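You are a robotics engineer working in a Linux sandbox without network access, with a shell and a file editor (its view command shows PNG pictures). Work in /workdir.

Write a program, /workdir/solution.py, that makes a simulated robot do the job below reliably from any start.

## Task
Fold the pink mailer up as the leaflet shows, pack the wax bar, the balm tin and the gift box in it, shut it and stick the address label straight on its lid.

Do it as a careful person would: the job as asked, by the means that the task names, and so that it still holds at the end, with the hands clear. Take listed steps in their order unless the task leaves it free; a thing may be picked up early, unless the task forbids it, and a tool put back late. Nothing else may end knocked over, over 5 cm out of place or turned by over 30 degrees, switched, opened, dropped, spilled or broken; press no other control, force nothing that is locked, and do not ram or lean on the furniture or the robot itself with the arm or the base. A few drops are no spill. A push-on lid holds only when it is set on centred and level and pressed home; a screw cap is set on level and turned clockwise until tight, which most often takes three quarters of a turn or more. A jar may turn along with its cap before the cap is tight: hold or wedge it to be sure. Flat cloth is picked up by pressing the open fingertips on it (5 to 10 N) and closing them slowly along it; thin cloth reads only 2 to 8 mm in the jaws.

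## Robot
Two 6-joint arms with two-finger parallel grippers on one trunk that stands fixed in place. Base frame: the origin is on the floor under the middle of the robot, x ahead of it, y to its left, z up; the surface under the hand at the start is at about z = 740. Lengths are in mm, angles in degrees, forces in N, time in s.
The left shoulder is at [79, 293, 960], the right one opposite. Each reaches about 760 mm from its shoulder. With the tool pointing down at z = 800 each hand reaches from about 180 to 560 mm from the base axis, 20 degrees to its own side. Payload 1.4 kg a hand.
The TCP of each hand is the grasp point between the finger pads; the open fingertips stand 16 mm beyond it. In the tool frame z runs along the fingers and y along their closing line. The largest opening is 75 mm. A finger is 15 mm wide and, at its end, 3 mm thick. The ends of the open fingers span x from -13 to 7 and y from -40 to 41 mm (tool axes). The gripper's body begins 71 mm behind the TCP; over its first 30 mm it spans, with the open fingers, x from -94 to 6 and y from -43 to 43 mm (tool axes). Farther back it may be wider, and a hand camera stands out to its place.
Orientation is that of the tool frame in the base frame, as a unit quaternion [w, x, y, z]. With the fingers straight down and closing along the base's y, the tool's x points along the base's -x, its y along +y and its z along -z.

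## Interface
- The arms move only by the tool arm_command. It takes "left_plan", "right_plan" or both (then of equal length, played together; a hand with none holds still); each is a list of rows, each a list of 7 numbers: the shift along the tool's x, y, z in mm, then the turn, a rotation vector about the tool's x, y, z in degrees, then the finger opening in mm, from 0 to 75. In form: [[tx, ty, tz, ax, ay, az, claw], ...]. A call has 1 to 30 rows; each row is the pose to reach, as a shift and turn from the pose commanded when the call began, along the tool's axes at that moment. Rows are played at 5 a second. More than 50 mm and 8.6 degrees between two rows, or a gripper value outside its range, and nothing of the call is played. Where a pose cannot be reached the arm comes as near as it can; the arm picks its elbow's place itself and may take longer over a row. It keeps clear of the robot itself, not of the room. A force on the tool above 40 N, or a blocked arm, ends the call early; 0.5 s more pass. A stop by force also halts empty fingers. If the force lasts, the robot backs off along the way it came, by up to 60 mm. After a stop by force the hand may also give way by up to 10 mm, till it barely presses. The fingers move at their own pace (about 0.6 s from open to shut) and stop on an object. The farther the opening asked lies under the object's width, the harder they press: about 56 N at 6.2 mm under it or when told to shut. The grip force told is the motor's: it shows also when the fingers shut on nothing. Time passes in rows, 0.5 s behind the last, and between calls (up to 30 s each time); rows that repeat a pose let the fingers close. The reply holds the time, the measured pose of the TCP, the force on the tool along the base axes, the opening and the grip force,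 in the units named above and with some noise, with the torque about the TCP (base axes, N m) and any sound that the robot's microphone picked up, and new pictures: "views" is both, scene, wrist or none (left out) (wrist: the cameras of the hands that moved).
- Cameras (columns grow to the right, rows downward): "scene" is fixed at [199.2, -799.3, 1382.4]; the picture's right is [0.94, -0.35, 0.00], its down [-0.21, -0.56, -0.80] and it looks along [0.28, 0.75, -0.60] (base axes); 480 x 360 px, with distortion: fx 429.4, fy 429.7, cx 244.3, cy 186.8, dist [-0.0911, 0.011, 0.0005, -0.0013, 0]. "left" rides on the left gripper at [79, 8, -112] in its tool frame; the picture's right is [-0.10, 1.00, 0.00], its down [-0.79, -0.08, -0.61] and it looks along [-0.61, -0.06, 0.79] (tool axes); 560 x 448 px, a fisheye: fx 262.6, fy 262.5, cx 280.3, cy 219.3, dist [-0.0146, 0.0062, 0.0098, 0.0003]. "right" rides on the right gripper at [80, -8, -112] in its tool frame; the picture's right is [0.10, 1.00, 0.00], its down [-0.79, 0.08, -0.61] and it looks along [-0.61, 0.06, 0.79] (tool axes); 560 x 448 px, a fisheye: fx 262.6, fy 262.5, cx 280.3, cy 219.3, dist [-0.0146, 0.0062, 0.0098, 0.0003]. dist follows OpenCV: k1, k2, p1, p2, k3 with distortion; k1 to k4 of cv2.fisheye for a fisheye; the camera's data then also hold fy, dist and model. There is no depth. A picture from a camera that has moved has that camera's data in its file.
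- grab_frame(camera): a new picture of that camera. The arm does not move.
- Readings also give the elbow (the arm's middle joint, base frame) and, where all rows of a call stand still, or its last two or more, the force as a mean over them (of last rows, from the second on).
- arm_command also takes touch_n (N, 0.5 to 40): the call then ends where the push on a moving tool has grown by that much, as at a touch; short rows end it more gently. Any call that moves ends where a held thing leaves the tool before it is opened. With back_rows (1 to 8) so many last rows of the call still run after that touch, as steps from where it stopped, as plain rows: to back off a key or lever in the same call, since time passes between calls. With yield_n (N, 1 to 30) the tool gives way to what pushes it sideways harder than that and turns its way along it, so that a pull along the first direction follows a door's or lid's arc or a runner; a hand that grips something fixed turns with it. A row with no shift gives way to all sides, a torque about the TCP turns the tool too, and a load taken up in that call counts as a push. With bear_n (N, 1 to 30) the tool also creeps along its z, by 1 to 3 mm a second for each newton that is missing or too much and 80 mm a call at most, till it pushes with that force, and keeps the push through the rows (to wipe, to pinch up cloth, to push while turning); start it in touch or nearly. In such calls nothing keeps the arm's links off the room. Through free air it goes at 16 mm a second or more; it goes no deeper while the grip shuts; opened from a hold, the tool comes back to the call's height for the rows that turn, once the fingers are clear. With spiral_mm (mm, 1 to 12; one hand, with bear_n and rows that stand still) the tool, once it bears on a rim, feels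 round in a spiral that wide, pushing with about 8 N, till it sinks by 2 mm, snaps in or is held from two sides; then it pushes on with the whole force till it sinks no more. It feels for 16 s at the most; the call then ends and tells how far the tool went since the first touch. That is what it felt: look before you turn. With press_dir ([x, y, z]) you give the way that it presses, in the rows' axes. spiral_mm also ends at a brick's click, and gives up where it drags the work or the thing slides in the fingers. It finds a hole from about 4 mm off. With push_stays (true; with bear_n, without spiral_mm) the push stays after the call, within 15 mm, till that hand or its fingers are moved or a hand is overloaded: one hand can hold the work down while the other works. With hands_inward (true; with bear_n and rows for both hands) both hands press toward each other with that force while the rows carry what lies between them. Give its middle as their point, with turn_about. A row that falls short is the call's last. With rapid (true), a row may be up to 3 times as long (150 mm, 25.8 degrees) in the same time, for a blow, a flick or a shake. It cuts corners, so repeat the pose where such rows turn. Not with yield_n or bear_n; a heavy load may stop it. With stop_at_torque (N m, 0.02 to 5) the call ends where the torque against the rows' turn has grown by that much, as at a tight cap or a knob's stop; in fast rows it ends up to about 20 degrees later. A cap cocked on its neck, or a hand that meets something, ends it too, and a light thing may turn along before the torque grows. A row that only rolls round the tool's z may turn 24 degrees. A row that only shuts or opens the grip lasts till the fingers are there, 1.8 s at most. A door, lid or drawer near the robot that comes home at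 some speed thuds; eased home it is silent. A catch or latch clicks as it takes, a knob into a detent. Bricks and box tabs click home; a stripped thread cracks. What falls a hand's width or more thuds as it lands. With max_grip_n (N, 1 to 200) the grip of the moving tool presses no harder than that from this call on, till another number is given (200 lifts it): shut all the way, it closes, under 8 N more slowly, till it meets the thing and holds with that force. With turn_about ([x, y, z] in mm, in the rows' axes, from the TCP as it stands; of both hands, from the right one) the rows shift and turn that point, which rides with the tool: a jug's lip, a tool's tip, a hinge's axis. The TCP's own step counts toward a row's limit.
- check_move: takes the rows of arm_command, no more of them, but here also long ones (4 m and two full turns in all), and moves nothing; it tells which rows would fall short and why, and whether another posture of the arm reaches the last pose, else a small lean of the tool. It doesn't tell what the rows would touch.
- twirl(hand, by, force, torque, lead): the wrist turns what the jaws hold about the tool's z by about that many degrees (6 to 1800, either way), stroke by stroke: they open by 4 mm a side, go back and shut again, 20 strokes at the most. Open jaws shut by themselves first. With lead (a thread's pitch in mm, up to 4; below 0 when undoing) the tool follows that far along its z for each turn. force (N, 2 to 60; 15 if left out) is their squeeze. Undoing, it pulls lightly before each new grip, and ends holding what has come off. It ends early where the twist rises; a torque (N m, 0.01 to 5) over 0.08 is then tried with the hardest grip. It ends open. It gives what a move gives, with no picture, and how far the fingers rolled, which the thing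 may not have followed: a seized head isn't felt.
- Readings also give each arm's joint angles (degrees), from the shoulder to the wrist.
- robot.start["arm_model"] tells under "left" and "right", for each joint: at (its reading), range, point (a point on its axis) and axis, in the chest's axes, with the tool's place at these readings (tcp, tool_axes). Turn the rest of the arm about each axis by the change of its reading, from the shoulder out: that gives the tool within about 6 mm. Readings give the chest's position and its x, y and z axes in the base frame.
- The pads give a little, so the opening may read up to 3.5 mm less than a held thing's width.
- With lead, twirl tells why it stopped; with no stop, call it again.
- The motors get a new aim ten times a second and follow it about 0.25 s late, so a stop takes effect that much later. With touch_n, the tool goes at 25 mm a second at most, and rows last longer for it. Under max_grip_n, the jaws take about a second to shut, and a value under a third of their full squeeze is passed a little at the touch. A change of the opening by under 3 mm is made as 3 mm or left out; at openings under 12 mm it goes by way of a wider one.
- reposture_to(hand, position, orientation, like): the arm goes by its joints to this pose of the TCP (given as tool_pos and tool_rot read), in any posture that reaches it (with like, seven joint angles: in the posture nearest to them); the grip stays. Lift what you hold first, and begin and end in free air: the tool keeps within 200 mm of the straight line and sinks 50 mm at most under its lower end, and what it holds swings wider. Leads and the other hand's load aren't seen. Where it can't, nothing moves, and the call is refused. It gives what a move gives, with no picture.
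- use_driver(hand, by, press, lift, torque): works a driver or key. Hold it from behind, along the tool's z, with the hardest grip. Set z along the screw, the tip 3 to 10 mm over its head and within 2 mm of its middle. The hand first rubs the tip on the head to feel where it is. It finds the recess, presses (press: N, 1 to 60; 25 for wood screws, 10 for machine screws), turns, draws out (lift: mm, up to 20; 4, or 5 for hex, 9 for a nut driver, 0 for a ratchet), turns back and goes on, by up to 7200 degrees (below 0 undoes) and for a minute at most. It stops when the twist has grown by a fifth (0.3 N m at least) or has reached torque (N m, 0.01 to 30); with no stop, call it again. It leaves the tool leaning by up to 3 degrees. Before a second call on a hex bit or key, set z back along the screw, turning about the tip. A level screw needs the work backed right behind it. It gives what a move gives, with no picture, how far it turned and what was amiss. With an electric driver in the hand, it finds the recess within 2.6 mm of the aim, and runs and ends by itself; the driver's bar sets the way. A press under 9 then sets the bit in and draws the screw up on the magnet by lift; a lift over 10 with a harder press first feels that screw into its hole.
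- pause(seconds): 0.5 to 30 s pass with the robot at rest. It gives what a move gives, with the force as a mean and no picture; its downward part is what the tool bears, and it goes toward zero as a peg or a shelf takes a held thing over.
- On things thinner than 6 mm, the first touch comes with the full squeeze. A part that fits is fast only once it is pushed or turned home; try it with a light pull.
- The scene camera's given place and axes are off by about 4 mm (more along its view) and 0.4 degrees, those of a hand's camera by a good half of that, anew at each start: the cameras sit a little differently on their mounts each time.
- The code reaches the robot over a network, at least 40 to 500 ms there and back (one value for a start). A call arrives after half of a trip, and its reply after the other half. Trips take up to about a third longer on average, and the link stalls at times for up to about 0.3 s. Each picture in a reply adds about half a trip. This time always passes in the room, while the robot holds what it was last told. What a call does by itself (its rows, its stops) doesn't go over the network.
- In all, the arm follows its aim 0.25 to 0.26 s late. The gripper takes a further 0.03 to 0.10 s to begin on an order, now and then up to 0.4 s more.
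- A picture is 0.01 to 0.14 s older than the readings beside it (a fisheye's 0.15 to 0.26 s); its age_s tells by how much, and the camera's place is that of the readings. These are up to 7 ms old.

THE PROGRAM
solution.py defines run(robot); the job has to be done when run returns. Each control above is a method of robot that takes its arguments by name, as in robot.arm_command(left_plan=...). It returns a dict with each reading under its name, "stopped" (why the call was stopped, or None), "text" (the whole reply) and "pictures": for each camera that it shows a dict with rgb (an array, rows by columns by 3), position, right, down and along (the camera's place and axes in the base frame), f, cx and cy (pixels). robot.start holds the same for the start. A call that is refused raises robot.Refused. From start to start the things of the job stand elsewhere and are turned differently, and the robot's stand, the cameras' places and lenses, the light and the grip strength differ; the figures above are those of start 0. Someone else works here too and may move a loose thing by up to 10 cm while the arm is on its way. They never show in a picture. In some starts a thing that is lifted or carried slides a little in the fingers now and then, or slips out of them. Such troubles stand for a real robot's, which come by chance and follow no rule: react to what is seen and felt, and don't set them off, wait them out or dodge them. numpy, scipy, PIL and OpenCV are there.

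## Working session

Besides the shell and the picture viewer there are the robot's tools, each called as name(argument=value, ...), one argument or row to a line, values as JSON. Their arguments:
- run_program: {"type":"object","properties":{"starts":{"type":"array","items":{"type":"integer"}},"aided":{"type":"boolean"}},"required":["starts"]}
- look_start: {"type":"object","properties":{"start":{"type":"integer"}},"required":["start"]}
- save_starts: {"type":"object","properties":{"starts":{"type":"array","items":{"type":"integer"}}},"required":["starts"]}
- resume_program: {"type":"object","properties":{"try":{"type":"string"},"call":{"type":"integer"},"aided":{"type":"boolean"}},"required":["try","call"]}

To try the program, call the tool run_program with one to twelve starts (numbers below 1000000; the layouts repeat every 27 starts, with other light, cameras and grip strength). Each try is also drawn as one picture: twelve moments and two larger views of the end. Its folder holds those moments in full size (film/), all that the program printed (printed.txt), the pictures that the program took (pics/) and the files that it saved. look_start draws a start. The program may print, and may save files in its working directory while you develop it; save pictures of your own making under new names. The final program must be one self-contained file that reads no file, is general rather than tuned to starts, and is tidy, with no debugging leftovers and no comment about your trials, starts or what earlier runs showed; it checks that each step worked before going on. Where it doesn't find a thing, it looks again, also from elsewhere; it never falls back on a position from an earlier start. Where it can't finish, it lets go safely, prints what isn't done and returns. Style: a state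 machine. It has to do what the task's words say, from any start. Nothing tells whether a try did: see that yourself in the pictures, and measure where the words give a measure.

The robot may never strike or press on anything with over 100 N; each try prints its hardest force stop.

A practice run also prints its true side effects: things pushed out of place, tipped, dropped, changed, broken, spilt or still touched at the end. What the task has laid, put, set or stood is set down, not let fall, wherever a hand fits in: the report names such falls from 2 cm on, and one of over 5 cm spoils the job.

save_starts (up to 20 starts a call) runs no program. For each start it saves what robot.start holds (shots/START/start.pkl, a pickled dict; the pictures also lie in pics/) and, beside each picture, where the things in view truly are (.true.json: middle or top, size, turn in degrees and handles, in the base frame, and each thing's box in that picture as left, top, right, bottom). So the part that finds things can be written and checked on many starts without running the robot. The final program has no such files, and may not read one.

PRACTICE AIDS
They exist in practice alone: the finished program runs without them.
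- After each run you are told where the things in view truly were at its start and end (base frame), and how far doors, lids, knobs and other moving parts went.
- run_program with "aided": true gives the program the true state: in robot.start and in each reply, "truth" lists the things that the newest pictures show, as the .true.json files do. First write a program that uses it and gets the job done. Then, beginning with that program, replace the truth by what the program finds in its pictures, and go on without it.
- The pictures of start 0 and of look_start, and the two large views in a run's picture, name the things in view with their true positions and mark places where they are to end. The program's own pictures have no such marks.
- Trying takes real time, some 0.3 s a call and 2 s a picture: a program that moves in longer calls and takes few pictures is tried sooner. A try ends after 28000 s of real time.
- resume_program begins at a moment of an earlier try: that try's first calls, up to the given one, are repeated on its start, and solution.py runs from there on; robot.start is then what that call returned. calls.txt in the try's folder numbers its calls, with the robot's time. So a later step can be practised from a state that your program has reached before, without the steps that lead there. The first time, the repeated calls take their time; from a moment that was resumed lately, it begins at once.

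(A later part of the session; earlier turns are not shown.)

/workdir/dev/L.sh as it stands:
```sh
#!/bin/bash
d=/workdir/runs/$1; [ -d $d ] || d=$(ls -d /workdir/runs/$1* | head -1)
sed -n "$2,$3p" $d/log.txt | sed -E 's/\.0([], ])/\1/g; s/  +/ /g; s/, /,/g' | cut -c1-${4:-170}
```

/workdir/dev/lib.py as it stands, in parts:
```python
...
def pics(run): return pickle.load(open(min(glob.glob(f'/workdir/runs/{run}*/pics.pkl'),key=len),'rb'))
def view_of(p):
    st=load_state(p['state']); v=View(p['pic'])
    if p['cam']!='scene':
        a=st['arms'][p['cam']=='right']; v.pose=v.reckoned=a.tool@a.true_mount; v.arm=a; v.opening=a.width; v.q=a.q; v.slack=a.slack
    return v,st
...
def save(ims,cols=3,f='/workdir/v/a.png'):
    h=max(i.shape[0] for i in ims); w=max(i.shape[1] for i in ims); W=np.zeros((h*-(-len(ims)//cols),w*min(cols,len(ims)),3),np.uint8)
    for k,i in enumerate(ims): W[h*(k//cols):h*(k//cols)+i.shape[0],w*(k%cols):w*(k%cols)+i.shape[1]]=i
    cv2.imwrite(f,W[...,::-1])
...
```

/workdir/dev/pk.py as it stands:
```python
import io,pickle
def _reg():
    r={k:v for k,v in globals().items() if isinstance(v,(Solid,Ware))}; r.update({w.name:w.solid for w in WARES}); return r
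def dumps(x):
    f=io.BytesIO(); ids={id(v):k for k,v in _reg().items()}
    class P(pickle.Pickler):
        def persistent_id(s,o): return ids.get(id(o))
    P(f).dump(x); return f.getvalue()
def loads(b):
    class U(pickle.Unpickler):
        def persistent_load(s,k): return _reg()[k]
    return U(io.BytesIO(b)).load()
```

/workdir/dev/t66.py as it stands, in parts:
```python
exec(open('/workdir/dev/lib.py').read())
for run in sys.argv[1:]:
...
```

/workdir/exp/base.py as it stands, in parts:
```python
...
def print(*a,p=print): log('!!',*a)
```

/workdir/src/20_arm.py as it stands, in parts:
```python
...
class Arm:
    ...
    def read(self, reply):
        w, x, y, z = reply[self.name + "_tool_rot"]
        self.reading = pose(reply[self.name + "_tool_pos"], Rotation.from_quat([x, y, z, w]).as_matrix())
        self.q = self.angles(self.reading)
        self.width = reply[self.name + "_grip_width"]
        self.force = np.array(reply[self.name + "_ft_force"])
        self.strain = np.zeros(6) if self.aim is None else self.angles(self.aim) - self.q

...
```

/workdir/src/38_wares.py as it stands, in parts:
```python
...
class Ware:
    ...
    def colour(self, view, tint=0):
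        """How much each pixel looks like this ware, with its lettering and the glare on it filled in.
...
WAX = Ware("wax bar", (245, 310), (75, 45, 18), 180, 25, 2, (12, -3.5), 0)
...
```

```bash
cd /workdir && n=$(grep -n "mark creasing_the_tuck" runs/148_start1020/log.txt | head -1 | cut -d: -f1); dev/L.sh 148_start1020 $((n-1)) $((n+55)) 130 | grep -vE "steer|ware|\] lower" | cut -c1-120 | head -24; sed -n '/^class Ware/,/^WAX/p;/^def fit_outline/,/^def paper/p' src/38*| head -75; cat > /tmp/e.py <<'E'
exec(open('/workdir/dev/lib.py').read())
P=[p for p in pics('155_start3061') if 357<p['n']<=376 and p['cam']=='left']; print([p['n'] for p in P])
ims=[]
for p in (P[0],P[1],P[-1]):
    v,st=view_of(p); ims.append(v.rgb.astype(np.uint8)[60:330,140:420])
for p in (P[0],P[1],P[-1]):
    v,st=view_of(p); ims.append(np.repeat((255*np.clip(WAX.colour(v),0,1)).astype(np.uint8)[60:330,140:420,None],3,2))
save(ims)
E
python3 /tmp/e.py
```

```text
[510] seen (430,-48,3) [-0. -0.5 0. ] sh0.98 LW=89/89
== mark creasing_the_tuck_flap 510 t 1304.8
[516] seen (430,-47,3) [ 0.3 1.2 -0. ] sh0.98 
[521] turned [431,-47,741] 4 0 back=85.4 lid=-36 tuck=121 LW=89 RW=88 | l (-25,85,55) (-1,-3,0) F(0,-1,11) w9 r (98,-33,
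[525] tuck [430,-47,741] 3 0 back=90.4 tuck=70 | r (-19,-62,204) (0,0,-1) F(0,1,-1) w40
[528] seen (432,-48,3) [ 2.3 -0.7 -0.1] sh0.96 tuck=72
== mark tucking_the_flap_in 528 t 1359.8
[534] seen (431,-49,4) [ 2. -0.6 0.1] sh0.95 
 pinch_ridge (17,46) []
[542] seen (431,-49,4) [ 1.4 -1.2 0.2] sh0.97 lid=5/4 tuck=112/110
[546] seen (426,-48,3) [-0.9 -0. -0.1] sh0.98 lid=16/13 tuck=126/131
[549] seen (421,-53,3) [-1.1 -0.8 0.5] sh0.98 lid=30/29 tuck=133/137
[552] seen (418,-53,3) [-0.1 0.9 1. ] sh0.99 tuck=114/136
[555] seen (418,-54,2) [ 0.4 -0.3 0.6] sh0.99 lid=45/44 tuck=113/135
 ! 556 stopped in row 10 (right hand): the held thing left the tool; the commanded pose is now the measured one
[561] seen (425,-48,4) [-1.2 -1.3 -0.2] sh0.99 lid=56/56 tuck=134/149
 ! 562 right hand out of reach,approached as far as the arm can: row 3 (row 3: the arm would meet the robot's body; shor
 ! 562 stopped in row 3 (right hand): the force on the tool passed its limit at 41 N (the readings are from after the st

!! Trouble while tucking the flap in: the arm was stopped: stopped in row 3 (right hand): the force on the tool passed i
[573] seen (443,-78,17) [-0.4 -0.9 -0.4] sh0.95 lid=26/26 tuck=143/72
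[577] seen (442,-77,17) [-1.3 -0.4 0. ] sh0.94 tuck=142/72
== mark tucking_the_flap_in+ 577 t 1473.6
[579] seen (443,-77,17) [-0.1 -0.3 0. ] sh0.95 tuck=76/72
class Ware:
    """A thing to pack. The fingers close along its y; place and yaw are given in the mailer's frame."""

    def __init__(self, name, hues, size, symmetry, pitch, short, place, yaw):
        self.name, self.hues, self.size, self.symmetry = name, hues, np.array(size, float), symmetry
        self.hold, self.place, self.yaw = hand_pose((-short, 0, 4 + 7 * sin(pitch)), 0, pitch), place, yaw
        self.solid = block(*np.outer(size[:2], (-0.5, 0.5)), (0, size[2]))
        self.round = symmetry < 90
        face = np.array([(22.5 * cos(a), 22.5 * sin(a), size[2]) for a in range(0, 360, 15)])
        rounding = np.sign(self.solid.corners - self.solid.middle) * (1.5, 1.5, 1)
        self.coloured = face if self.round else self.solid.corners - rounding

    def colour(self, view, tint=0):
        """How much each pixel looks like this ware, with its lettering and the glare on it filled in.

        Patches that are partly of its hue count whole, up to the tint (degrees of hue) that a lamp may add.
        """
        hue, saturation, value = np.moveaxis(cv2.cvtColor(cv2.GaussianBlur(view.rgb, (0, 0), 0.7), cv2.COLOR_RGB2HSV), -1, 0)
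        low, high = self.hues
        within, vivid = np.minimum(hue - low, high - hue), ramp(saturation * value / (value + 20), 0.1, 0.23)
        like, tinted = ramp(within, -4, 4) * vivid, ramp(within + tint, -4, 4) * vivid
        patches = cv2.connectedComponents(np.uint8(tinted > 0.5))[1]
        partly = np.bincount(patches.ravel(), like.ravel()) > 0.12 * np.bincount(patches.ravel())
        like = np.maximum(like, tinted * cv2.dilate(np.uint8(partly[patches]), disc(3)))
        glare = ramp(value, 185, 215) * ramp(-saturation, -0.23, -0.13)
        count, spots = cv2.connectedComponents(cv2.morphologyEx(np.uint8(glare > 0.5), cv2.MORPH_OPEN, disc(9)))
        for spot in (np.uint8(spots == i) for i in range(1, count)):
            inner, outer = cv2.dilate(spot, disc(5)), cv2.dilate(spot, disc(11))
            if like[outer > inner].mean() > 0.2:
                like = np.minimum(like + glare * outer, 1)
        return filled(like, 19)


WAX = Ware("wax bar", (245, 310), (75, 45, 18), 180, 25, 2, (12, -3.5), 0)
def fit_outline(sights, colour, corners, at, spread):
    """Fit the outline of a convex thing to where its colour ends; spread tells how far its pose may be off.

    Gives the pose, and the share of the outline that was found.
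    """
    fields, six = [colour(sight.view) for sight in sights], np.zeros(6)

    def outline(sight, field, reach):
        view, now = sight.view, at @ nudge(six)
        ahead = apply(inverse(pointing(view.pose[:3, 3], now[:3, 3] - view.pose[:3, 3])) @ now, corners)
        hull = corners[ConvexHull(ahead[:, :2] / ahead[:, 2:], qhull_options="QJ").vertices]
        rows = [(a + (b - a) * part, unit(b - a)) for a, b in zip(hull, np.roll(hull, 1, 0))
                for part in np.linspace(0, 1, 3 + int(np.linalg.norm(b - a) / 4))[1:-1]]
        local, along = np.moveaxis(rows, 1, 0)
        points = apply(now, local)
        pixels, normals = edge_normals(view, points, along @ now[:3, :3].T, unit(points - apply(now, corners.mean(0))))
        offset, clarity = strongest(fall(sample(field, across(pixels, normals, reach))))
        free = np.linalg.norm(points - view.pose[:3, 3], axis=1) < sample(sight.free, pixels, 0)
        return view, local, pixels + normals * offset[:, None], normals * (free & (clarity > 0.35))[:, None]

    def misses(six):
        return np.hstack([((view.project(apply(at @ nudge(six), local)) - pixels) * normals).sum(1)
                          for view, local, pixels, normals in found])

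    for reach in (24, 12, 6, 3):
        found = [outline(sight, field, reach) for sight, field in zip(sights, fields)]
        six = settle(lambda six: misses(six) / 2, six, 0, np.add(spread, 0.01), 0.4 + reach / 8)[0]
    seen = np.hstack([normals.any(1) for *_, normals in found])
    return at @ nudge(six), np.mean(seen & (np.abs(misses(six)) < 2.5))
[359, 362, 367, 372, 374]
```

View /workdir/v/a.png

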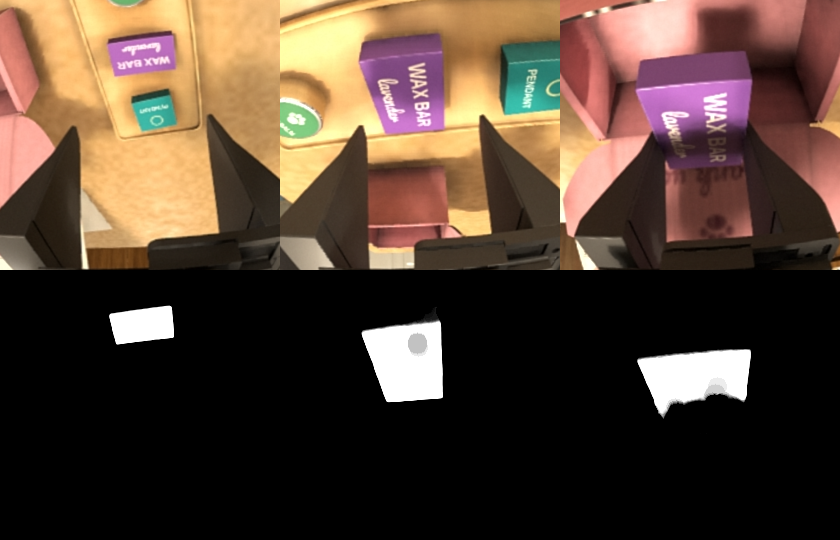

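```bash
cd /workdir && cmp solution.py bak/final_149.py && echo same && cat src/38_wares.py && cat src/70_pack.py
```

```text
same


# ---------------------------------------------------------------- the wares and the label
# A ware's frame lies under its middle. That of the label lies at its middle,
# with x running from its free end into the feeder.

TRAY_Z, FEEDER_Z = TABLE_Z + 4, TABLE_Z + 75
LABEL_HALF = np.array([45.0, 30.0, 0.0])
LABEL_CORNERS = LABEL_HALF * [(1, 1, 0), (1, -1, 0), (-1, -1, 0), (-1, 1, 0)]
LABEL = block((-45, 45), (-30, 30), (-4, 1))
FEEDER = block((-21, 97), (-60, 60), (-75, -1))
STAND = Solid([(x, y, z) for x, z in ((0, 0), (110, 260), (180, 0)) for y in (-300, 300)], 100.0)
TRAY = block((-140, 140), (-65, 65), (0, 9))
CONTENTS = block((-40, 44), (-80, 80), (CARD, 22))


class Ware:
    """A thing to pack. The fingers close along its y; place and yaw are given in the mailer's frame."""

    def __init__(self, name, hues, size, symmetry, pitch, short, place, yaw):
        self.name, self.hues, self.size, self.symmetry = name, hues, np.array(size, float), symmetry
        self.hold, self.place, self.yaw = hand_pose((-short, 0, 4 + 7 * sin(pitch)), 0, pitch), place, yaw
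        self.solid = block(*np.outer(size[:2], (-0.5, 0.5)), (0, size[2]))
        self.round = symmetry < 90
        face = np.array([(22.5 * cos(a), 22.5 * sin(a), size[2]) for a in range(0, 360, 15)])
        rounding = np.sign(self.solid.corners - self.solid.middle) * (1.5, 1.5, 1)
        self.coloured = face if self.round else self.solid.corners - rounding

    def colour(self, view, tint=0):
        """How much each pixel looks like this ware, with its lettering and the glare on it filled in.

        Patches that are partly of its hue count whole, up to the tint (degrees of hue) that a lamp may add.
        """
        hue, saturation, value = np.moveaxis(cv2.cvtColor(cv2.GaussianBlur(view.rgb, (0, 0), 0.7), cv2.COLOR_RGB2HSV), -1, 0)
        low, high = self.hues
        within, vivid = np.minimum(hue - low, high - hue), ramp(saturation * value / (value + 20), 0.1, 0.23)
        like, tinted = ramp(within, -4, 4) * vivid, ramp(within + tint, -4, 4) * vivid
        patches = cv2.connectedComponents(np.uint8(tinted > 0.5))[1]
        partly = np.bincount(patches.ravel(), like.ravel()) > 0.12 * np.bincount(patches.ravel())
        like = np.maximum(like, tinted * cv2.dilate(np.uint8(partly[patches]), disc(3)))
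        glare = ramp(value, 185, 215) * ramp(-saturation, -0.23, -0.13)
        count, spots = cv2.connectedComponents(cv2.morphologyEx(np.uint8(glare > 0.5), cv2.MORPH_OPEN, disc(9)))
        for spot in (np.uint8(spots == i) for i in range(1, count)):
            inner, outer = cv2.dilate(spot, disc(5)), cv2.dilate(spot, disc(11))
            if like[outer > inner].mean() > 0.2:
                like = np.minimum(like + glare * outer, 1)
        return filled(like, 19)


WAX = Ware("wax bar", (245, 310), (75, 45, 18), 180, 25, 2, (12, -3.5), 0)
TIN = Ware("balm tin", (100, 160), (52, 52, 19), 10, 10, 2, (3, 45.5), -90)
GIFT = Ware("gift box", (156, 210), (52, 52, 18), 90, 23, 9, (3, -54), -90)
WARES = [WAX, TIN, GIFT]


def disc(size):
    return cv2.getStructuringElement(cv2.MORPH_ELLIPSE, (size, size))


def filled(image, size):
    return cv2.morphologyEx(image.astype(np.float32), cv2.MORPH_CLOSE, disc(size))


def paper(view):
    """How much each pixel looks like white paper, with the print filled in."""
    low, high = view.rgb.min(-1), view.rgb.max(-1)
    return filled(ramp(low, 90, 170) * ramp(low / (high + 1), 0.66, 0.86), 7)


def find_ware(sights, ware, colour):
    """Rough pose of a ware, and how well it matches."""
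    def top(size):
        return [ware.coloured * size]

    return find_flat([(sight.view, colour(sight.view) * (sight.free > 1e3)) for sight in sights],
                     [(top(1.6), -0.3), (top(1.25), 0), (top(1), 1)], TRAY_Z + ware.size[2], range(0, ware.symmetry, 10))


def find_feeder(sights):
    """Rough pose of the white label on the dark feeder, and how well it matches."""
    def votes(view):
        dark = (view.light < 125) & (view.rgb[..., 2] > 0.85 * view.rgb[..., 0])
        return np.where(paper(view) > 0.5, 1, -1.0 * dark)

    top = FEEDER.corners[ConvexHull(FEEDER.corners[:, :2]).vertices]
    return find_flat([(sight.view, votes(sight.view) * (sight.free > 1e3)) for sight in sights],
                     [([top], -0.5), ([LABEL_CORNERS], 1)], FEEDER_Z, range(-90, 91, 5))


def find_stand(sights, box):
    """The foot of the leaflet's stand, where the tan table behind the blank gives way to paper, and how clear it is."""
    xs, ys = np.arange(220, 480, 2.0), np.arange(-220, 221, 8.0)
    frames = [on_table(*box[:2, 3], yaw) for yaw in range(-30, 31, 2)]
    points = np.vstack([apply(frame, np.array([(x, y, 0) for y in ys for x in xs])) for frame in frames])
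    rises = []
    for sight in sights:
        view, pixels = sight.view, sight.view.project(points)
        red, _, blue = np.moveaxis(np.log(view.rgb + 10), -1, 0)
        hidden = ((sight.depths(stacked(box, {}), unit(apply(inverse(view.pose), points))).min(0) < 1e4)
                  | (sample(sight.free, pixels, 0) < 1e3) | (sample(view.light, pixels, 0) < 50))
        white = cv2.blur(np.where(hidden, -1e3, sample(2 * blue - red, pixels, 0)).reshape(-1, len(xs)), (5, 1))
        white[white < 0] = np.nan
        rises.append(np.tanh(np.maximum(white[:, 7:] - white[:, :-7], -0.1) / 0.6).reshape(len(frames), len(ys), -1))
    scores = np.nansum(rises, (0, 2)) / (np.isfinite(rises).sum((0, 2)) + 10)
    i, j = np.unravel_index(scores.argmax(), scores.shape)
    return frames[i] @ shift(xs[j + 3]), scores[i, j]


def fit_outline(sights, colour, corners, at, spread):
    """Fit the outline of a convex thing to where its colour ends; spread tells how far its pose may be off.

    Gives the pose, and the share of the outline that was found.
    """
    fields, six = [colour(sight.view) for sight in sights], np.zeros(6)

    def outline(sight, field, reach):
        view, now = sight.view, at @ nudge(six)
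        ahead = apply(inverse(pointing(view.pose[:3, 3], now[:3, 3] - view.pose[:3, 3])) @ now, corners)
        hull = corners[ConvexHull(ahead[:, :2] / ahead[:, 2:], qhull_options="QJ").vertices]
        rows = [(a + (b - a) * part, unit(b - a)) for a, b in zip(hull, np.roll(hull, 1, 0))
                for part in np.linspace(0, 1, 3 + int(np.linalg.norm(b - a) / 4))[1:-1]]
        local, along = np.moveaxis(rows, 1, 0)
        points = apply(now, local)
        pixels, normals = edge_normals(view, points, along @ now[:3, :3].T, unit(points - apply(now, corners.mean(0))))
        offset, clarity = strongest(fall(sample(field, across(pixels, normals, reach))))
        free = np.linalg.norm(points - view.pose[:3, 3], axis=1) < sample(sight.free, pixels, 0)
        return view, local, pixels + normals * offset[:, None], normals * (free & (clarity > 0.35))[:, None]

    def misses(six):
        return np.hstack([((view.project(apply(at @ nudge(six), local)) - pixels) * normals).sum(1)
                          for view, local, pixels, normals in found])

    for reach in (24, 12, 6, 3):
        found = [outline(sight, field, reach) for sight, field in zip(sights, fields)]
        six = settle(lambda six: misses(six) / 2, six, 0, np.add(spread, 0.01), 0.4 + reach / 8)[0]
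    seen = np.hstack([normals.any(1) for *_, normals in found])
    return at @ nudge(six), np.mean(seen & (np.abs(misses(six)) < 2.5))


# ---------------------------------------------------------------- packing

class Packer(Folder):

    def lean_lid(self, arm, peak=-55):
        """Bend the upright lid back, out of the wrist's way."""
        def stop(angle, effort):
            attitude = hand_pose((0, 0, 0), -arm.side * 25, 55)
            point, _, onward = self.on_panel("lid", angle, 85, arm.side * 45)
            return Stop(pose(point + (CARD + 4) * onward, self.box[:3, :3]) @ attitude, 0, -effort * onward, {"lid": angle})

        self.reach(arm, stop(18, 0).tool, 0)
        self.move(arm, stop(2, 0), *[stop(angle, 3) for angle in steps(0, peak, 12)], stride=10)
        self.note('bent')
        self.call("pause", seconds=3)
        self.move(arm, *[stop(angle, 0) for angle in steps(peak, 0, 15)], stride=12)
        self.angles["lid"] = -springs_back_to(-peak)
        self.note('leaning')

    def pick(self, arm, ware):
        def way(spare, angle):
            tool = self.wares[ware] @ turn(Z, angle) @ ware.hold
            return [Stop(shift(z=rise) @ tool, ware.size[1] + spare) for rise in (90, 35, 0)]

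        self.things.pop("tray", None)
        del self.things[ware.name]
        yaw, handy = heading(self.wares[ware]), heading(self.box) + ware.yaw if self.in_mailer(ware) else -arm.side * 20
        angles = sorted(range(0, 360, ware.symmetry), key=lambda angle: abs(wrap(yaw + angle - handy)))
        angles = angles[:1] if self.in_mailer(ware) else angles
        spare, angle = self.roomiest(arm, way, (21, 10), angles, least=2 - 2 * self.attempt)
        above, hover, grasp = way(spare, angle)
        self.reach(arm, above.tool, above.opening)
        for viewpoint in (hover.tool, above.tool, above.tool @ shift(y=40), above.tool @ shift(y=-40)):
            self.move(arm, viewpoint)
            if self.locate([self.sight(arm)], ware) or self.in_mailer(ware):
                break
        else:
            raise Trouble(f"the {ware.name} has gone")
        angle += ware.symmetry * round(wrap(yaw - heading(self.wares[ware])) / ware.symmetry)
        if np.abs(difference(grasp.tool, way(spare, angle)[2].tool)).max() > 20:
            raise Trouble(f"the {ware.name} has been moved")
        self.move(arm, *way(spare, angle)[1:], stride=8)
        self.grip(arm, 0, max_grip_n=20)
        self.note('gripped')
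        if abs(arm.width - ware.size[1] + 1) > 4:
            raise Trouble(f"the fingers missed the {ware.name}")
        self.things.pop(ware.name, None)
        arm.held = {ware.name: (ware.solid, inverse(ware.hold))}
        self.move(arm, shift(z=90) @ arm.goal, stride=12)

    def check_load(self, arm, ware):
        """Make sure that the ware is still between the fingers, and see how far it has slid."""
        if arm.width < ware.size[1] - 10:
            raise Slipped(f"the {ware.name} has slipped out")
        held = arm.held[ware.name][1]
        at, share = fit_outline([self.sight(arm)], ware.colour, ware.coloured, arm.tool @ held, (5, 1, 2, 0, 4, 0))
        self.located(ware, at, difference(arm.tool @ held, at), share)
        if share > 0.3:
            x, _, z = difference(arm.tool @ held, at)[:3]
            arm.held[ware.name] = ware.solid, held @ shift(x * ramp(abs(x), 3, 7), 0, z - np.clip(z / 2, -2, 2))

    def over_place(self, ware, held, rise=0.0, aside=0.0):
        """The pose of a hand that holds a ware over its place, or so much nearer to the wall beside it."""
        x, y = ware.place
        return self.box @ on_table(x, y + aside * round(y / 50), ware.yaw, CARD + rise) @ inverse(held)

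    def put(self, arm, ware):
        """Lower a ware along the side wall, clear of its neighbour, then close up to that."""
        def tool(*where):
            return self.over_place(ware, arm.held[ware.name][1], *where)

        self.reach(arm, tool(90))
        self.track()
        self.check_load(arm, ware)
        self.move(arm, tool(80), tool(50), stride=12)
        for aside in (7.5, 12):
            self.move(arm, tool(28, aside), stride=6)
            self.move(arm, tool(5, aside), stride=4)
            self.note('lowered')
            if arm.tool[2, 3] < arm.goal[2, 3] + 6:
                break
        else:
            self.move(arm, tool(50), tool(90), stride=12)
            raise Trouble(f"the {ware.name} does not get down to the floor")
        self.move(arm, tool(3), Stop(tool(0), push=-2 * Z), stride=3)
        self.note('down')
        self.wares[ware] = arm.tool @ arm.held.pop(ware.name)[1]
        self.grip(arm, ware.size[1] + 4)
        self.move(arm, shift(z=20) @ arm.goal, shift(z=85) @ arm.goal, stride=8)

    def in_mailer(self, ware):
        return (np.abs(difference(self.box, self.wares[ware])[:2]) < (HALF_DEPTH, HALF_WIDTH)).all()

    def count_contents(self, arm):
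        """Look into the mailer, and note which wares lie in it clear of the lid's flaps."""
        self.reach(arm, self.reachable(arm, self.hand((0, arm.side * 22, 115), -arm.side * 90, -3)), 75)
        sight, self.packed = self.sight(arm), set()
        for ware in WARES:
            if self.locate([sight], ware) and self.in_mailer(ware):
                del self.things[ware.name]
                if apply(inverse(self.box) @ self.wares[ware], ware.coloured)[:, 0].min() > -47:
                    self.packed.add(ware)
```

```bash
cd /workdir && cat dev/lib.py && cat dev/ed.py
```

```text
import glob,pickle,sys,os
os.environ.update(OMP_NUM_THREADS='1',OPENBLAS_NUM_THREADS='1')
exec(''.join(open(f).read() for f in sorted(glob.glob('/workdir/src/*.py'))))
exec(open('/workdir/dev/pk.py').read())
np.set_printoptions(precision=1,suppress=True,linewidth=200)
log=print
def load_state(b):
    st=loads(b); arms=[Arm.__new__(Arm),Arm.__new__(Arm)]
    for a,d in zip(arms,st.pop('_arms')): a.__dict__.update(d)
    st['arms']=arms; return st
def pics(run): return pickle.load(open(min(glob.glob(f'/workdir/runs/{run}*/pics.pkl'),key=len),'rb'))
def view_of(p):
    st=load_state(p['state']); v=View(p['pic'])
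    if p['cam']!='scene':
        a=st['arms'][p['cam']=='right']; v.pose=v.reckoned=a.tool@a.true_mount; v.arm=a; v.opening=a.width; v.q=a.q; v.slack=a.slack
    return v,st
def draw_solids(im,v,solids,col,s=1):
    for n,(so,at) in solids.items():
        p=apply(at,so.points); k=apply(inverse(v.pose),p)[:,2]>5
        if k.sum()<3: continue
        h=cv2.convexHull(((v.project(p[k])+.5)*s-.5).astype(np.float32)); cv2.polylines(im,[np.round(h).astype(np.int32)],True,col,1,cv2.LINE_AA)
def bright(v,s=1,g=.6): return cv2.resize((255*(v.rgb/255)**g).astype(np.uint8),None,fx=s,fy=s,interpolation=cv2.INTER_CUBIC)
def save(ims,cols=3,f='/workdir/v/a.png'):
    h=max(i.shape[0] for i in ims); w=max(i.shape[1] for i in ims); W=np.zeros((h*-(-len(ims)//cols),w*min(cols,len(ims)),3),np.uint8)
    for k,i in enumerate(ims): W[h*(k//cols):h*(k//cols)+i.shape[0],w*(k%cols):w*(k%cols)+i.shape[1]]=i
    cv2.imwrite(f,W[...,::-1])
def why(j,arm,stops):
    an=dict(j.angles); op=arm.opening; o=j.other(arm); out=[]
    for i,s in enumerate(stops):
        an.update(s.angles); op=op if s.opening is None else s.opening; S=arm_solids(arm,s.tool,op); M=mailer_solids(j.box,an); F={k:S.pop(k) for k in list(S) if k[:3] in('tip','fin')}
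        q=arm.motor_angles(s.tool); e=np.r_[np.minimum(q-arm.limits[:,0],arm.limits[:,1]-q),q[2]-arm.crook-14]
        g1=gap({**S,**F},{**{'o '+k:v for k,v in arm_solids(o,o.goal,o.opening).items()},**PLATFORM}); g2=gap(S,{**M,**TABLE,**j.things}); g3=gap(F,{**{k:v for k,v in M.items() if k not in s.angles and apply(v[1],v[0].middle)[2]>745},**j.things})
        out+=[(round(3*(e.min()-3)),'joint',int(e.argmin()),i),(round(g1[0]-8),*g1[1:],i),(round(g2[0]),*g2[1:],i),(round(g3[0]+6),*g3[1:],i)]
    seen={}
    for x in sorted(out,key=lambda x:x[0]): seen.setdefault(x[1:3],x)
    return [x for x in seen.values() if x[0]<12][:3]
Arm.held={}
Arm.holding=False
def job_at(run,mark):
    n,st,truth,ang=loads(open(min(glob.glob(f'/workdir/runs/{run}*/state_{mark}.pkl'),key=len),'rb').read())
    j=Machine.__new__(Machine); j.__dict__.update(load_state(dumps(st))); j.left,j.right=j.arms; return j
def job_pic(run,n):
    p=[p for p in pics(run) if p['n']==n][0]
    j=Machine.__new__(Machine); j.__dict__.update(load_state(p['state'])); j.left,j.right=j.arms; return j
def show_moves(j):
    def together(ways,**k):
        for arm,stops in ways.items():
            stops=[s if isinstance(s,Stop) else Stop(s) for s in stops]
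            print('   room',why(j,arm,stops))
            for s in stops:
                w=arm.opening if s.opening is None else s.opening
                print(arm.name[0],*apply(inverse(j.box)@s.tool,np.array([HEEL+w/2*Y,HEEL-w/2*Y])).round(),round(w),np.round(s.push,1),round(arm.margin(s.tool)))
            arm.wanted,arm.opening=arm.motor_angles(s.tool),w
    j.together=j.steer=together; j.note=j.call=j.press=j.unpin=j.grip=lambda *a,**k:None
    j.reach=lambda arm,t,w=None: together({arm:[Stop(t,w)]})
def sub(f,a,b,c=1):
    import glob
    f=glob.glob(f'/workdir/src/{f}*')[0] if '/' not in f else f
    s=open(f).read(); assert a in s,(f,a); open(f,'w').write(s.replace(a,b,c))
def between(f,a,b,new):
    import glob
    f=glob.glob(f'/workdir/src/{f}*')[0] if '/' not in f else f
    s=open(f).read(); i=s.index(a); k=s.index(b,i) if b else len(s); open(f,'w').write(s[:i]+new+s[k:])
```

```bash
cd /workdir && cat src/50_job.py && cat src/80_close.py
```

```text
# ---------------------------------------------------------------- finding things

CALIBRATION_POSES = [       # place over the blank, yaw, pitch and lean, for the left hand
    (-40, 130, 130, -30, 0, 0), (-80, 20, 110, 15, 20, -20), (-30, -20, 70, -45, 5, 10),
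    (60, 30, 120, -110, 25, 20), (130, 90, 80, -130, 0, 25), (40, 60, 60, -60, 35, -5),
    (-100, 60, 70, -20, -10, -10), (10, 150, 70, -85, 15, 0)]


class Finder(Careful):

    def __init__(self, robot):
        super().__init__(robot)
        self.locked = set()     # the folds that can no longer move
        self.wares = {}         # the wares' poses
        self.packed = set()
        self.label = None       # the label's pose on the feeder
        self.table_edge = None  # the table reaches at least this near

    def hand(self, *where, **how):
        """A hand's pose, given in the mailer's frame."""
        return self.box @ hand_pose(*where, **how)

    def lookout(self, arm):
        """A hand's pose for overlooking the mailer; it is higher while the tuck flap stands out at the top."""
        high = self.angles.get("tuck", 0) > 30 and self.angles["lid"] < 60
        middle = on_table(*self.box[:2, 3], np.clip(heading(self.box), -20, 20))
        return self.reachable(arm, middle @ hand_pose((-25, arm.side * 150, 175 + 50 * high), -arm.side * 65, 45))

    def find_mailer(self):
        for x, y, yaw in ((310, 170, -35), (420, 260, -10), (330, 300, 25)):
            for arm in sorted(self.arms, key=lambda arm: arm.side * arm.reading[1, 3]):
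                self.reposture(arm, self.reachable(arm, hand_pose((x, arm.side * y, 950), arm.side * yaw, 5)))
            scene = View(self.robot.grab_frame(camera="scene")["pictures"]["scene"])
            self.box, share = find_blank([scene, *map(self.look, self.arms)])
            log('blank', self.box[:3, 3], heading(self.box), share)
            if share > 0.5:
                return
        raise Trouble("the flat mailer is not to be seen")

    def calibrate(self):
        """Learn where the hands truly are, from how their cameras see the blank."""
        views = {arm: [] for arm in self.arms}
        for arm, other in (self.arms, self.arms[::-1]):
            inward = max(arm.side * self.box[1, 3] - 50, 0)
            for i, (x, y, z, yaw, pitch, lean) in enumerate(CALIBRATION_POSES):
                tool = hand_pose(self.box[:3, 3] + (x, arm.side * (y - inward), z), arm.side * yaw, pitch, arm.side * lean)
                aside = hand_pose((330, other.side * 400, 930), other.side * 10, 10)
                self.swing({arm: self.reachable(arm, tool), other: aside}, {arm: 0 if i % 3 == 2 else 75})
                views[arm].append(self.look(arm))
            self.move(arm, shift(z=70) @ arm.goal)
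        self.swing({arm: self.lookout(arm) for arm in self.arms})
        mounts, fits = {}, []
        for arm, seen in views.items():
            seen.append(self.look(arm))
            fits += [(view, *fit) for view in seen if (fit := camera_over_blank(view, self.box))]
            arm.mount = arm.mount @ nudge(np.mean([difference(arm.mount, view.told_mount) for view in seen], 0))
            mounts[arm] = mount_from_fingers(arm, seen)
        self.box, misfit = calibrate_arms(self.arms, fits, mounts, self.box)
        places = [Tracker([self.sight(arm)], self.box, {}, PANELS).fit(()).box for arm in self.arms]
        log('calibrated', len(fits), misfit, self.box[:3, 3], heading(self.box), difference(*places))
        if len(fits) < 14 or misfit > 1.8 + 0.4 * self.attempt or np.abs(difference(*places)).max() > 8:
            for arm in self.arms:
                arm.errors = Arm.ERROR_MEAN
            raise Trouble("the pictures of the blank do not agree")

    def sight(self, viewer):
        """A new picture from a hand's camera, with all that may hide something in it."""
        solids = [at for arm in self.arms for name, at in arm_solids(arm, arm.tool, arm.width).items()
                  if name not in arm.held and (arm is not viewer or name not in ("camera", "wrist", "wrist motor"))]
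        return Sight(self.look(viewer), solids)

    def track(self, unsure=()):
        """See where the mailer stands and how it is folded; the unsure folds may be at any angle."""
        sights = [self.sight(arm) for arm in self.arms if np.linalg.norm((arm.tool - self.box)[:2, 3]) < 260]
        if not sights:
            raise Trouble("the mailer is out of sight")
        for sight in sights:
            sight.disregard([(CONTENTS, self.box)] * bool(self.packed)
                            + [(solid, arm.tool @ at) for arm in self.arms for solid, at in arm.held.values()])
        fit = Tracker(sights, self.box, self.angles, self.locked).fit(unsure)
        self.tracked(fit)
        if fit.share() < 0.75 - 0.08 * self.attempt:
            raise Trouble("the mailer does not look as it should")
        self.box, self.angles, self.touched = fit.box, fit.angles, set()

    def inspect(self, *arms, unsure=()):
        """Take free hands to where they overlook the mailer, and see how it stands."""
        for _ in range(2):
            before = self.box
            for arm in arms:
                if np.abs(difference(arm.goal, self.lookout(arm))).max() > 15:
                    self.reach(arm, self.lookout(arm), 75)
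            self.track(unsure)
            if np.abs(difference(before, self.box)).max() < 25:
                return

    def survey(self, arm, *places):
        """Sights of the table round the places, one after the other."""
        for x, y in places:
            tool = hand_pose((np.clip(x - 40, 280, 480), np.clip(y, -480, 480), TABLE_Z + 190), 0, 10)
            with suppress(NoRoom):
                self.reach(arm, self.reachable(arm, tool), 75)
                yield self.sight(arm)

    def beside_mailer(self, side):
        return [self.box[:2, 3] + (x, side * y) for x, y in ((70, 340), (-50, 300), (160, 380), (40, 470), (-60, 170), (120, 190))]

    def locate(self, sights, ware):
        """Note where a ware lies, if the sights show it."""
        for colour in (ware.colour, partial(ware.colour, tint=26)):
            at, match = find_ware(sights, ware, colour)
            if match < 0.56:
                continue
            at, share = fit_outline(sights, colour, ware.coloured, at @ shift(z=-ware.size[2]),
                                    (20, 20, 0.5, 0, 0, 0 if ware.round else 15))
            self.located(ware, at, match, share)
            if share > 0.55:
                self.wares[ware], self.things[ware.name] = at, (ware.solid, at)
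                return True
        return False

    def find_wares(self, wares, *likely):
        for sight in self.survey(self.left, *likely, *self.beside_mailer(1)):
            wares = [ware for ware in wares if not self.locate([sight], ware)]
            if not wares:
                return
        raise Trouble(f"the {wares[0].name} is not to be seen")

    def locate_label(self, sight, near):
        """Note where the label lies on the feeder, if the sight shows it near a pose."""
        at, share = fit_outline([sight], paper, LABEL_CORNERS, near, (20, 20, 0.5, 0, 0, 15))
        self.located(None, at, 0, share)
        if share > 0.4:
            self.label = on_table(*at[:2, 3], heading(at), FEEDER_Z)
            self.things.update(feeder=(FEEDER, self.label), label=(LABEL, self.label))
        return share > 0.4

    def find_label(self):
        likely = [] if self.label is None else [self.label[:2, 3] + (40, 0)]
        for sight in self.survey(self.right, *likely, *self.beside_mailer(-1)):
            near, match = find_feeder([sight])
            if match > 1.15 and self.locate_label(sight, near):
                return
        raise Trouble("the label is not to be seen on its feeder")


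# ---------------------------------------------------------------- shutting the lid

WINGS = ["left wing", "right wing"]
TUCKED = 118        # the fold at which the fingers keep hold of the ridge of lid and tuck flap


class Closer(Packer):

    def riding(self, name, upright, reference, **angles):
        """Carry a hand's pose along with a panel, from the reference folds to others."""
        before = panel_poses(pose(), {"back": 90, **reference})[name]
        return panel_poses(self.box, {**self.angles, **angles})[name] @ inverse(before) @ upright

    def crease_tuck(self, arm, peak=122):
        """Take the tuck flap between the fingers, turn it forward, and push the lid back under it."""
        def stop(slant, angle, askew=0, opening=0, lid=self.angles["lid"]):
            upright = hand_pose((HALF_DEPTH, arm.side * 35, 205), -arm.side * 90, slant)
            upright = turn(-Y, askew, (HALF_DEPTH, 0, 222)) @ upright
            return Stop(self.riding("tuck", upright, {}, tuck=angle, lid=lid), opening, angles={"tuck": angle, "lid": lid})

        def way(slant):
            first = stop(slant, tuck, askew, 46)
            return [Stop(first.tool @ shift(z=-45), 46), first, stop(slant, tuck, askew, 24),
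                    stop(slant, tuck + askew / 2, askew / 2, 14), stop(slant, tuck + askew, 0, 5),
                    *[stop(slant, angle, lid=lid) for angle, lid in ((55, -5), (75, -10), (95, -22), (peak, 80 - peak))]]

        tuck = self.angles.get("tuck", 0)
        askew = max(43 - tuck, 0)
        slant, = self.roomiest(arm, way, (30, 20, 40, 10))
        stops = way(slant)
        self.reach(arm, stops[0].tool, 46)
        self.move(arm, *stops[1:3], stride=10)
        self.move(arm, *stops[3:], stride=4, twist=4, max_grip_n=45)
        self.call("pause", seconds=3)
        self.note('turned')
        self.move(arm, *[stop(slant, angle, lid=lid) for angle, lid in ((100, -24), (78, -4), (66, 9), (68, 2))], stride=5)
        self.angles.update(lid=-2, tuck=71)
        self.let_go(arm, 40, 55)
        self.note('tuck')

    def turn_wings(self, peak=114):
        """Take both wings by their faces, draw the lid upright by them, and turn them in one after the other."""
        def stop(arm, wing, lid, askew=0, opening=0):
            name = arm.name + " wing"
            upright = hand_pose((HALF_DEPTH - 38, arm.side * LID_HALF_WIDTH, 138), 0, 54)
            upright = turn(arm.side * Z, askew, (HALF_DEPTH - 50, arm.side * LID_HALF_WIDTH, 0)) @ upright
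            return Stop(self.riding(name, upright, {name: 90}, lid=lid, **{name: wing}), opening, -2 * Z * (lid > 0),
                        {name: wing, "lid": lid})

        def both(*rows, **options):
            self.together({arm: [stop(arm, *row) for row in rows] for arm in self.arms}, **options)

        lid, rest = self.angles["lid"], springs_back_to(peak)
        for arm in self.arms:
            self.reach(arm, stop(arm, 0, lid, 40).tool @ shift(z=-40), 44)
        both((0, lid, 40, 44), (0, lid, 40, 20), stride=10)
        self.note('astride')
        both((18, lid, 22, 12), (36, lid, 6, 5), (45, lid), (45, 0), (45, 10), stride=4, twist=4, max_grip_n=25)
        for arm, idle in zip(self.arms, (45, rest)):
            self.together({arm: [stop(arm, wing, 10) for wing in (65, 80, 97, *[peak] * 15, 97, 80, rest)],
                           self.other(arm): [stop(self.other(arm), idle, 10)] * 21}, stride=4, twist=4)
            self.note('turned')
        both((rest, 0), stride=6)
        self.angles.update(dict.fromkeys(WINGS, rest), lid=0)
        self.together({arm: [Stop(arm.goal, 24)] * 3 + [arm.goal @ shift(z=-45)] for arm in self.arms})

    def squeeze_wings(self, peaks):
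        """Push each wing over with one finger and squeeze it toward the lid, which the other finger backs.

        The fingers end beyond the wing's edge, so that their opening alone sets its angle.
        """
        def stop(arm, wing, radius, spare, force=0.0):
            ahead = min(radius, WING) * sin(wing) - CARD / 2 * cos(wing) + max(spare - 6, 0)
            opening, aside = ahead + CARD / 2 + min(spare, 6), LID_HALF_WIDTH + radius * cos(wing) + CARD / 2 * sin(wing)
            upright = hand_pose((HALF_DEPTH - ahead + opening / 2, arm.side * aside, 142), -arm.side * 90, 72, 0, TOE)
            return Stop(self.riding("lid", upright, {}), opening, self.along(0, -arm.side * force, 0),
                        {arm.name + " wing": wing, "lid": self.angles["lid"]})

        firsts = {arm: stop(arm, min(self.angles[arm.name + " wing"], 80), 42, 6) for arm in self.arms}
        for arm, first in firsts.items():
            self.reach(arm, first.tool @ shift(z=-35), first.opening)
        self.together({arm: [first, stop(arm, 90, 42, 6, 2), stop(arm, 110, 45, 3, 2)] for arm, first in firsts.items()}, stride=4)
        self.steer({arm: [stop(arm, *row, 2) for row in ((124, 51, 2), (134, 58, 1), (peak - 7, 62, 0), (peak, 61, 0))]
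                    for arm, peak in peaks.items()}, max_grip_n=25)
        self.call("pause", seconds=4)
        self.note('squeezed')
        self.together({arm: [stop(arm, 140, 66, 16), stop(arm, 120, 70, 20), stop(arm, 90, 56, 14),
                             stop(arm, 90, 56, 14).tool @ shift(z=-50)] for arm in self.arms}, stride=5)
        self.angles.update(dict.fromkeys(WINGS, 88))

    def lid_force(self, point, lid, lid_effort, tuck_effort):
        """The force at a point on the tuck flap that bends the creases of both lid and tuck."""
        levers = [np.cross(self.along(0, -1, 0), point - self.on_panel("lid", lid, radius, 0)[0]) for radius in (0, LID_DEPTH)]
        return np.linalg.pinv(levers) @ [lid_effort, tuck_effort] * CREASE_TORQUE * 2 * LID_HALF_WIDTH

    def take_wall(self, arm):
        """Hold the mailer down by the front end of a side wall, clear of the lid's flaps."""
        grasp = self.hand((-24, arm.side * 89.8, 55), 0, 54)
        self.reach(arm, pose(self.along(-10, 0, 45)) @ grasp, 36)
        self.move(arm, grasp, stride=8)
        self.grip(arm, 0, max_grip_n=45)
        self.holds(arm, "wall", 6, 12)
        self.press(arm, -9 * Z)

    def pinch_ridge(self, arm):
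        """Slide the fingers over the ridge: one pushes the tuck flap under the lid, which the other backs."""
        def stop(lean, pitch, part, spare, forward):
            angle, tilt, radius = tuck + part * (TUCKED - tuck), lid + forward * np.clip(45 - lid, 0, 21), 43 - 4 * part
            lean += 18 * (part - 1) - max(lid + 3 * part, 0)
            opening = min((radius * sin(angle) + CARD / 2 + spare) / cos(lean + tilt), 74)
            point = self.on_panel("tuck", angle, radius, arm.side * 14, lid=tilt)[0]
            attitude = turn(Y, lean) @ hand_pose((0, 0, 0), -arm.side * 90, pitch, 0, HEEL - arm.side * opening / 2 * Y)
            return Stop(pose(point, self.box[:3, :3]) @ attitude, opening,
                        part * self.lid_force(point, tilt, 0.45, 0.55), {"lid": tilt, "tuck": angle})

        def way(lean, pitch):
            return [stop(lean, pitch, *row) for row in (
                (0, 22, 0), (0.25, 22, 0.3), (0.5, 16, 0.45), (0.75, 4, 0.55), (0.9, 0, 0.75), (1, 0, 1))]

        lid, tuck = self.angles["lid"], self.angles["tuck"]
        stops = way(*self.roomiest(arm, way, (22, 17, 12), (46, 42, 50)))
        self.reach(arm, shift(z=30) @ stops[0].tool, stops[0].opening)
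        self.steer({arm: [Stop(shift(z=8) @ stops[0].tool), *stops[:4]]}, max_grip_n=25)
        self.angles.update(stops[3].angles)
        self.track(["lid", "tuck"])
        if self.angles["tuck"] < 86:
            raise Trouble("the finger does not fold the tuck flap")
        self.steer({arm: stops[4:]})
        self.angles.update(stops[-1].angles)

    def with_lid(self, tool, lid, *push, opening=None):
        """The stop of a hand that rides with the lid to another angle."""
        hinge, _, onward = self.on_panel("lid", lid, 0, 0)
        return Stop(turn(self.along(0, -1, 0), lid - self.angles["lid"], hinge + CARD / 2 * onward) @ tool, opening,
                    self.along(*push), {"lid": lid})

    def lower_ridge(self, arm):
        """Bring the pinched flap down behind the front wall, by sight."""
        for _ in range(10):
            expected = self.angles["lid"]
            self.track(["lid", "tuck"])
            lid, tuck = self.angles["lid"], self.angles["tuck"]
            if tuck < 96 or lid < expected - 18:
                break
            if lid > 63:
                return
            if tuck < 110 and lid < 57:
                self.grip(arm, max(arm.opening - 3, 33))
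            else:
                self.move(arm, *[self.with_lid(arm.goal, angle, 2, 0, -4.2) for angle in steps(lid, 45 if lid < 35 else 67, 8)],
                          stride=3, twist=2)
                self.angles["lid"] = 45 if lid < 35 else 65
            self.note('lower')
        raise Trouble("the tuck flap does not come along with the fingers")

    def push_home(self, arm):
        """Draw one finger up off the flap while the other pushes the lid shut."""
        def stop(part, spread, lid, ahead, down):
            opening = min(arm.opening + spread, 74)
            result = self.with_lid(pose(fingertip), lid, ahead, 0, -down, opening=opening)
            axes = (turn(self.along(0, 1, 0), part * (lean + 12)) @ arm.goal)[:3, :3]
            result.tool = pose(result.tool[:3, 3], axes) @ pose(-HEEL - arm.side * opening / 2 * Y)
            return result

        fingertip = apply(arm.tool, HEEL + arm.side * arm.width / 2 * Y)
        lean, lid = arm.side * np.degrees(np.arcsin(arm.goal[2, 1])), self.angles["lid"]
        self.move(arm, stop(0.2, 9, lid + 1, 0, 4), stop(0.45, 22, lid + 2, -1.5, 4), stop(0.7, 30, lid + 5, -2, 4.5),
                  stop(1, 30, 80, -2, 5), stop(1, 30, 90, -1, 8), stride=3, twist=2)
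        self.note('home')
        self.bear_on_lid(arm)

    def bear_on_lid(self, arm):
        """Keep the lid down until its crease has set."""
        self.press(arm, -10 * Z)
        self.call("pause", seconds=4)
        self.note('shut')
        self.angles.update(lid=90, tuck=89)
        self.unpin(arm, rise=70)

    def press_lid(self, arm):
        attitude = hand_pose((0, 0, 0), -arm.side * 60, 30, 0, HEEL)
        stops = [self.pushing("lid", angle, 88, arm.side * 10, attitude, 0, 0, effort)
                 for angle, effort in ((self.angles["lid"] - 8, 0), (76, 1), (83, 1.5), (90, 2))]
        self.reach(arm, shift(z=20) @ stops[0].tool, 0)
        self.move(arm, *stops, stride=4)
        self.bear_on_lid(arm)
```

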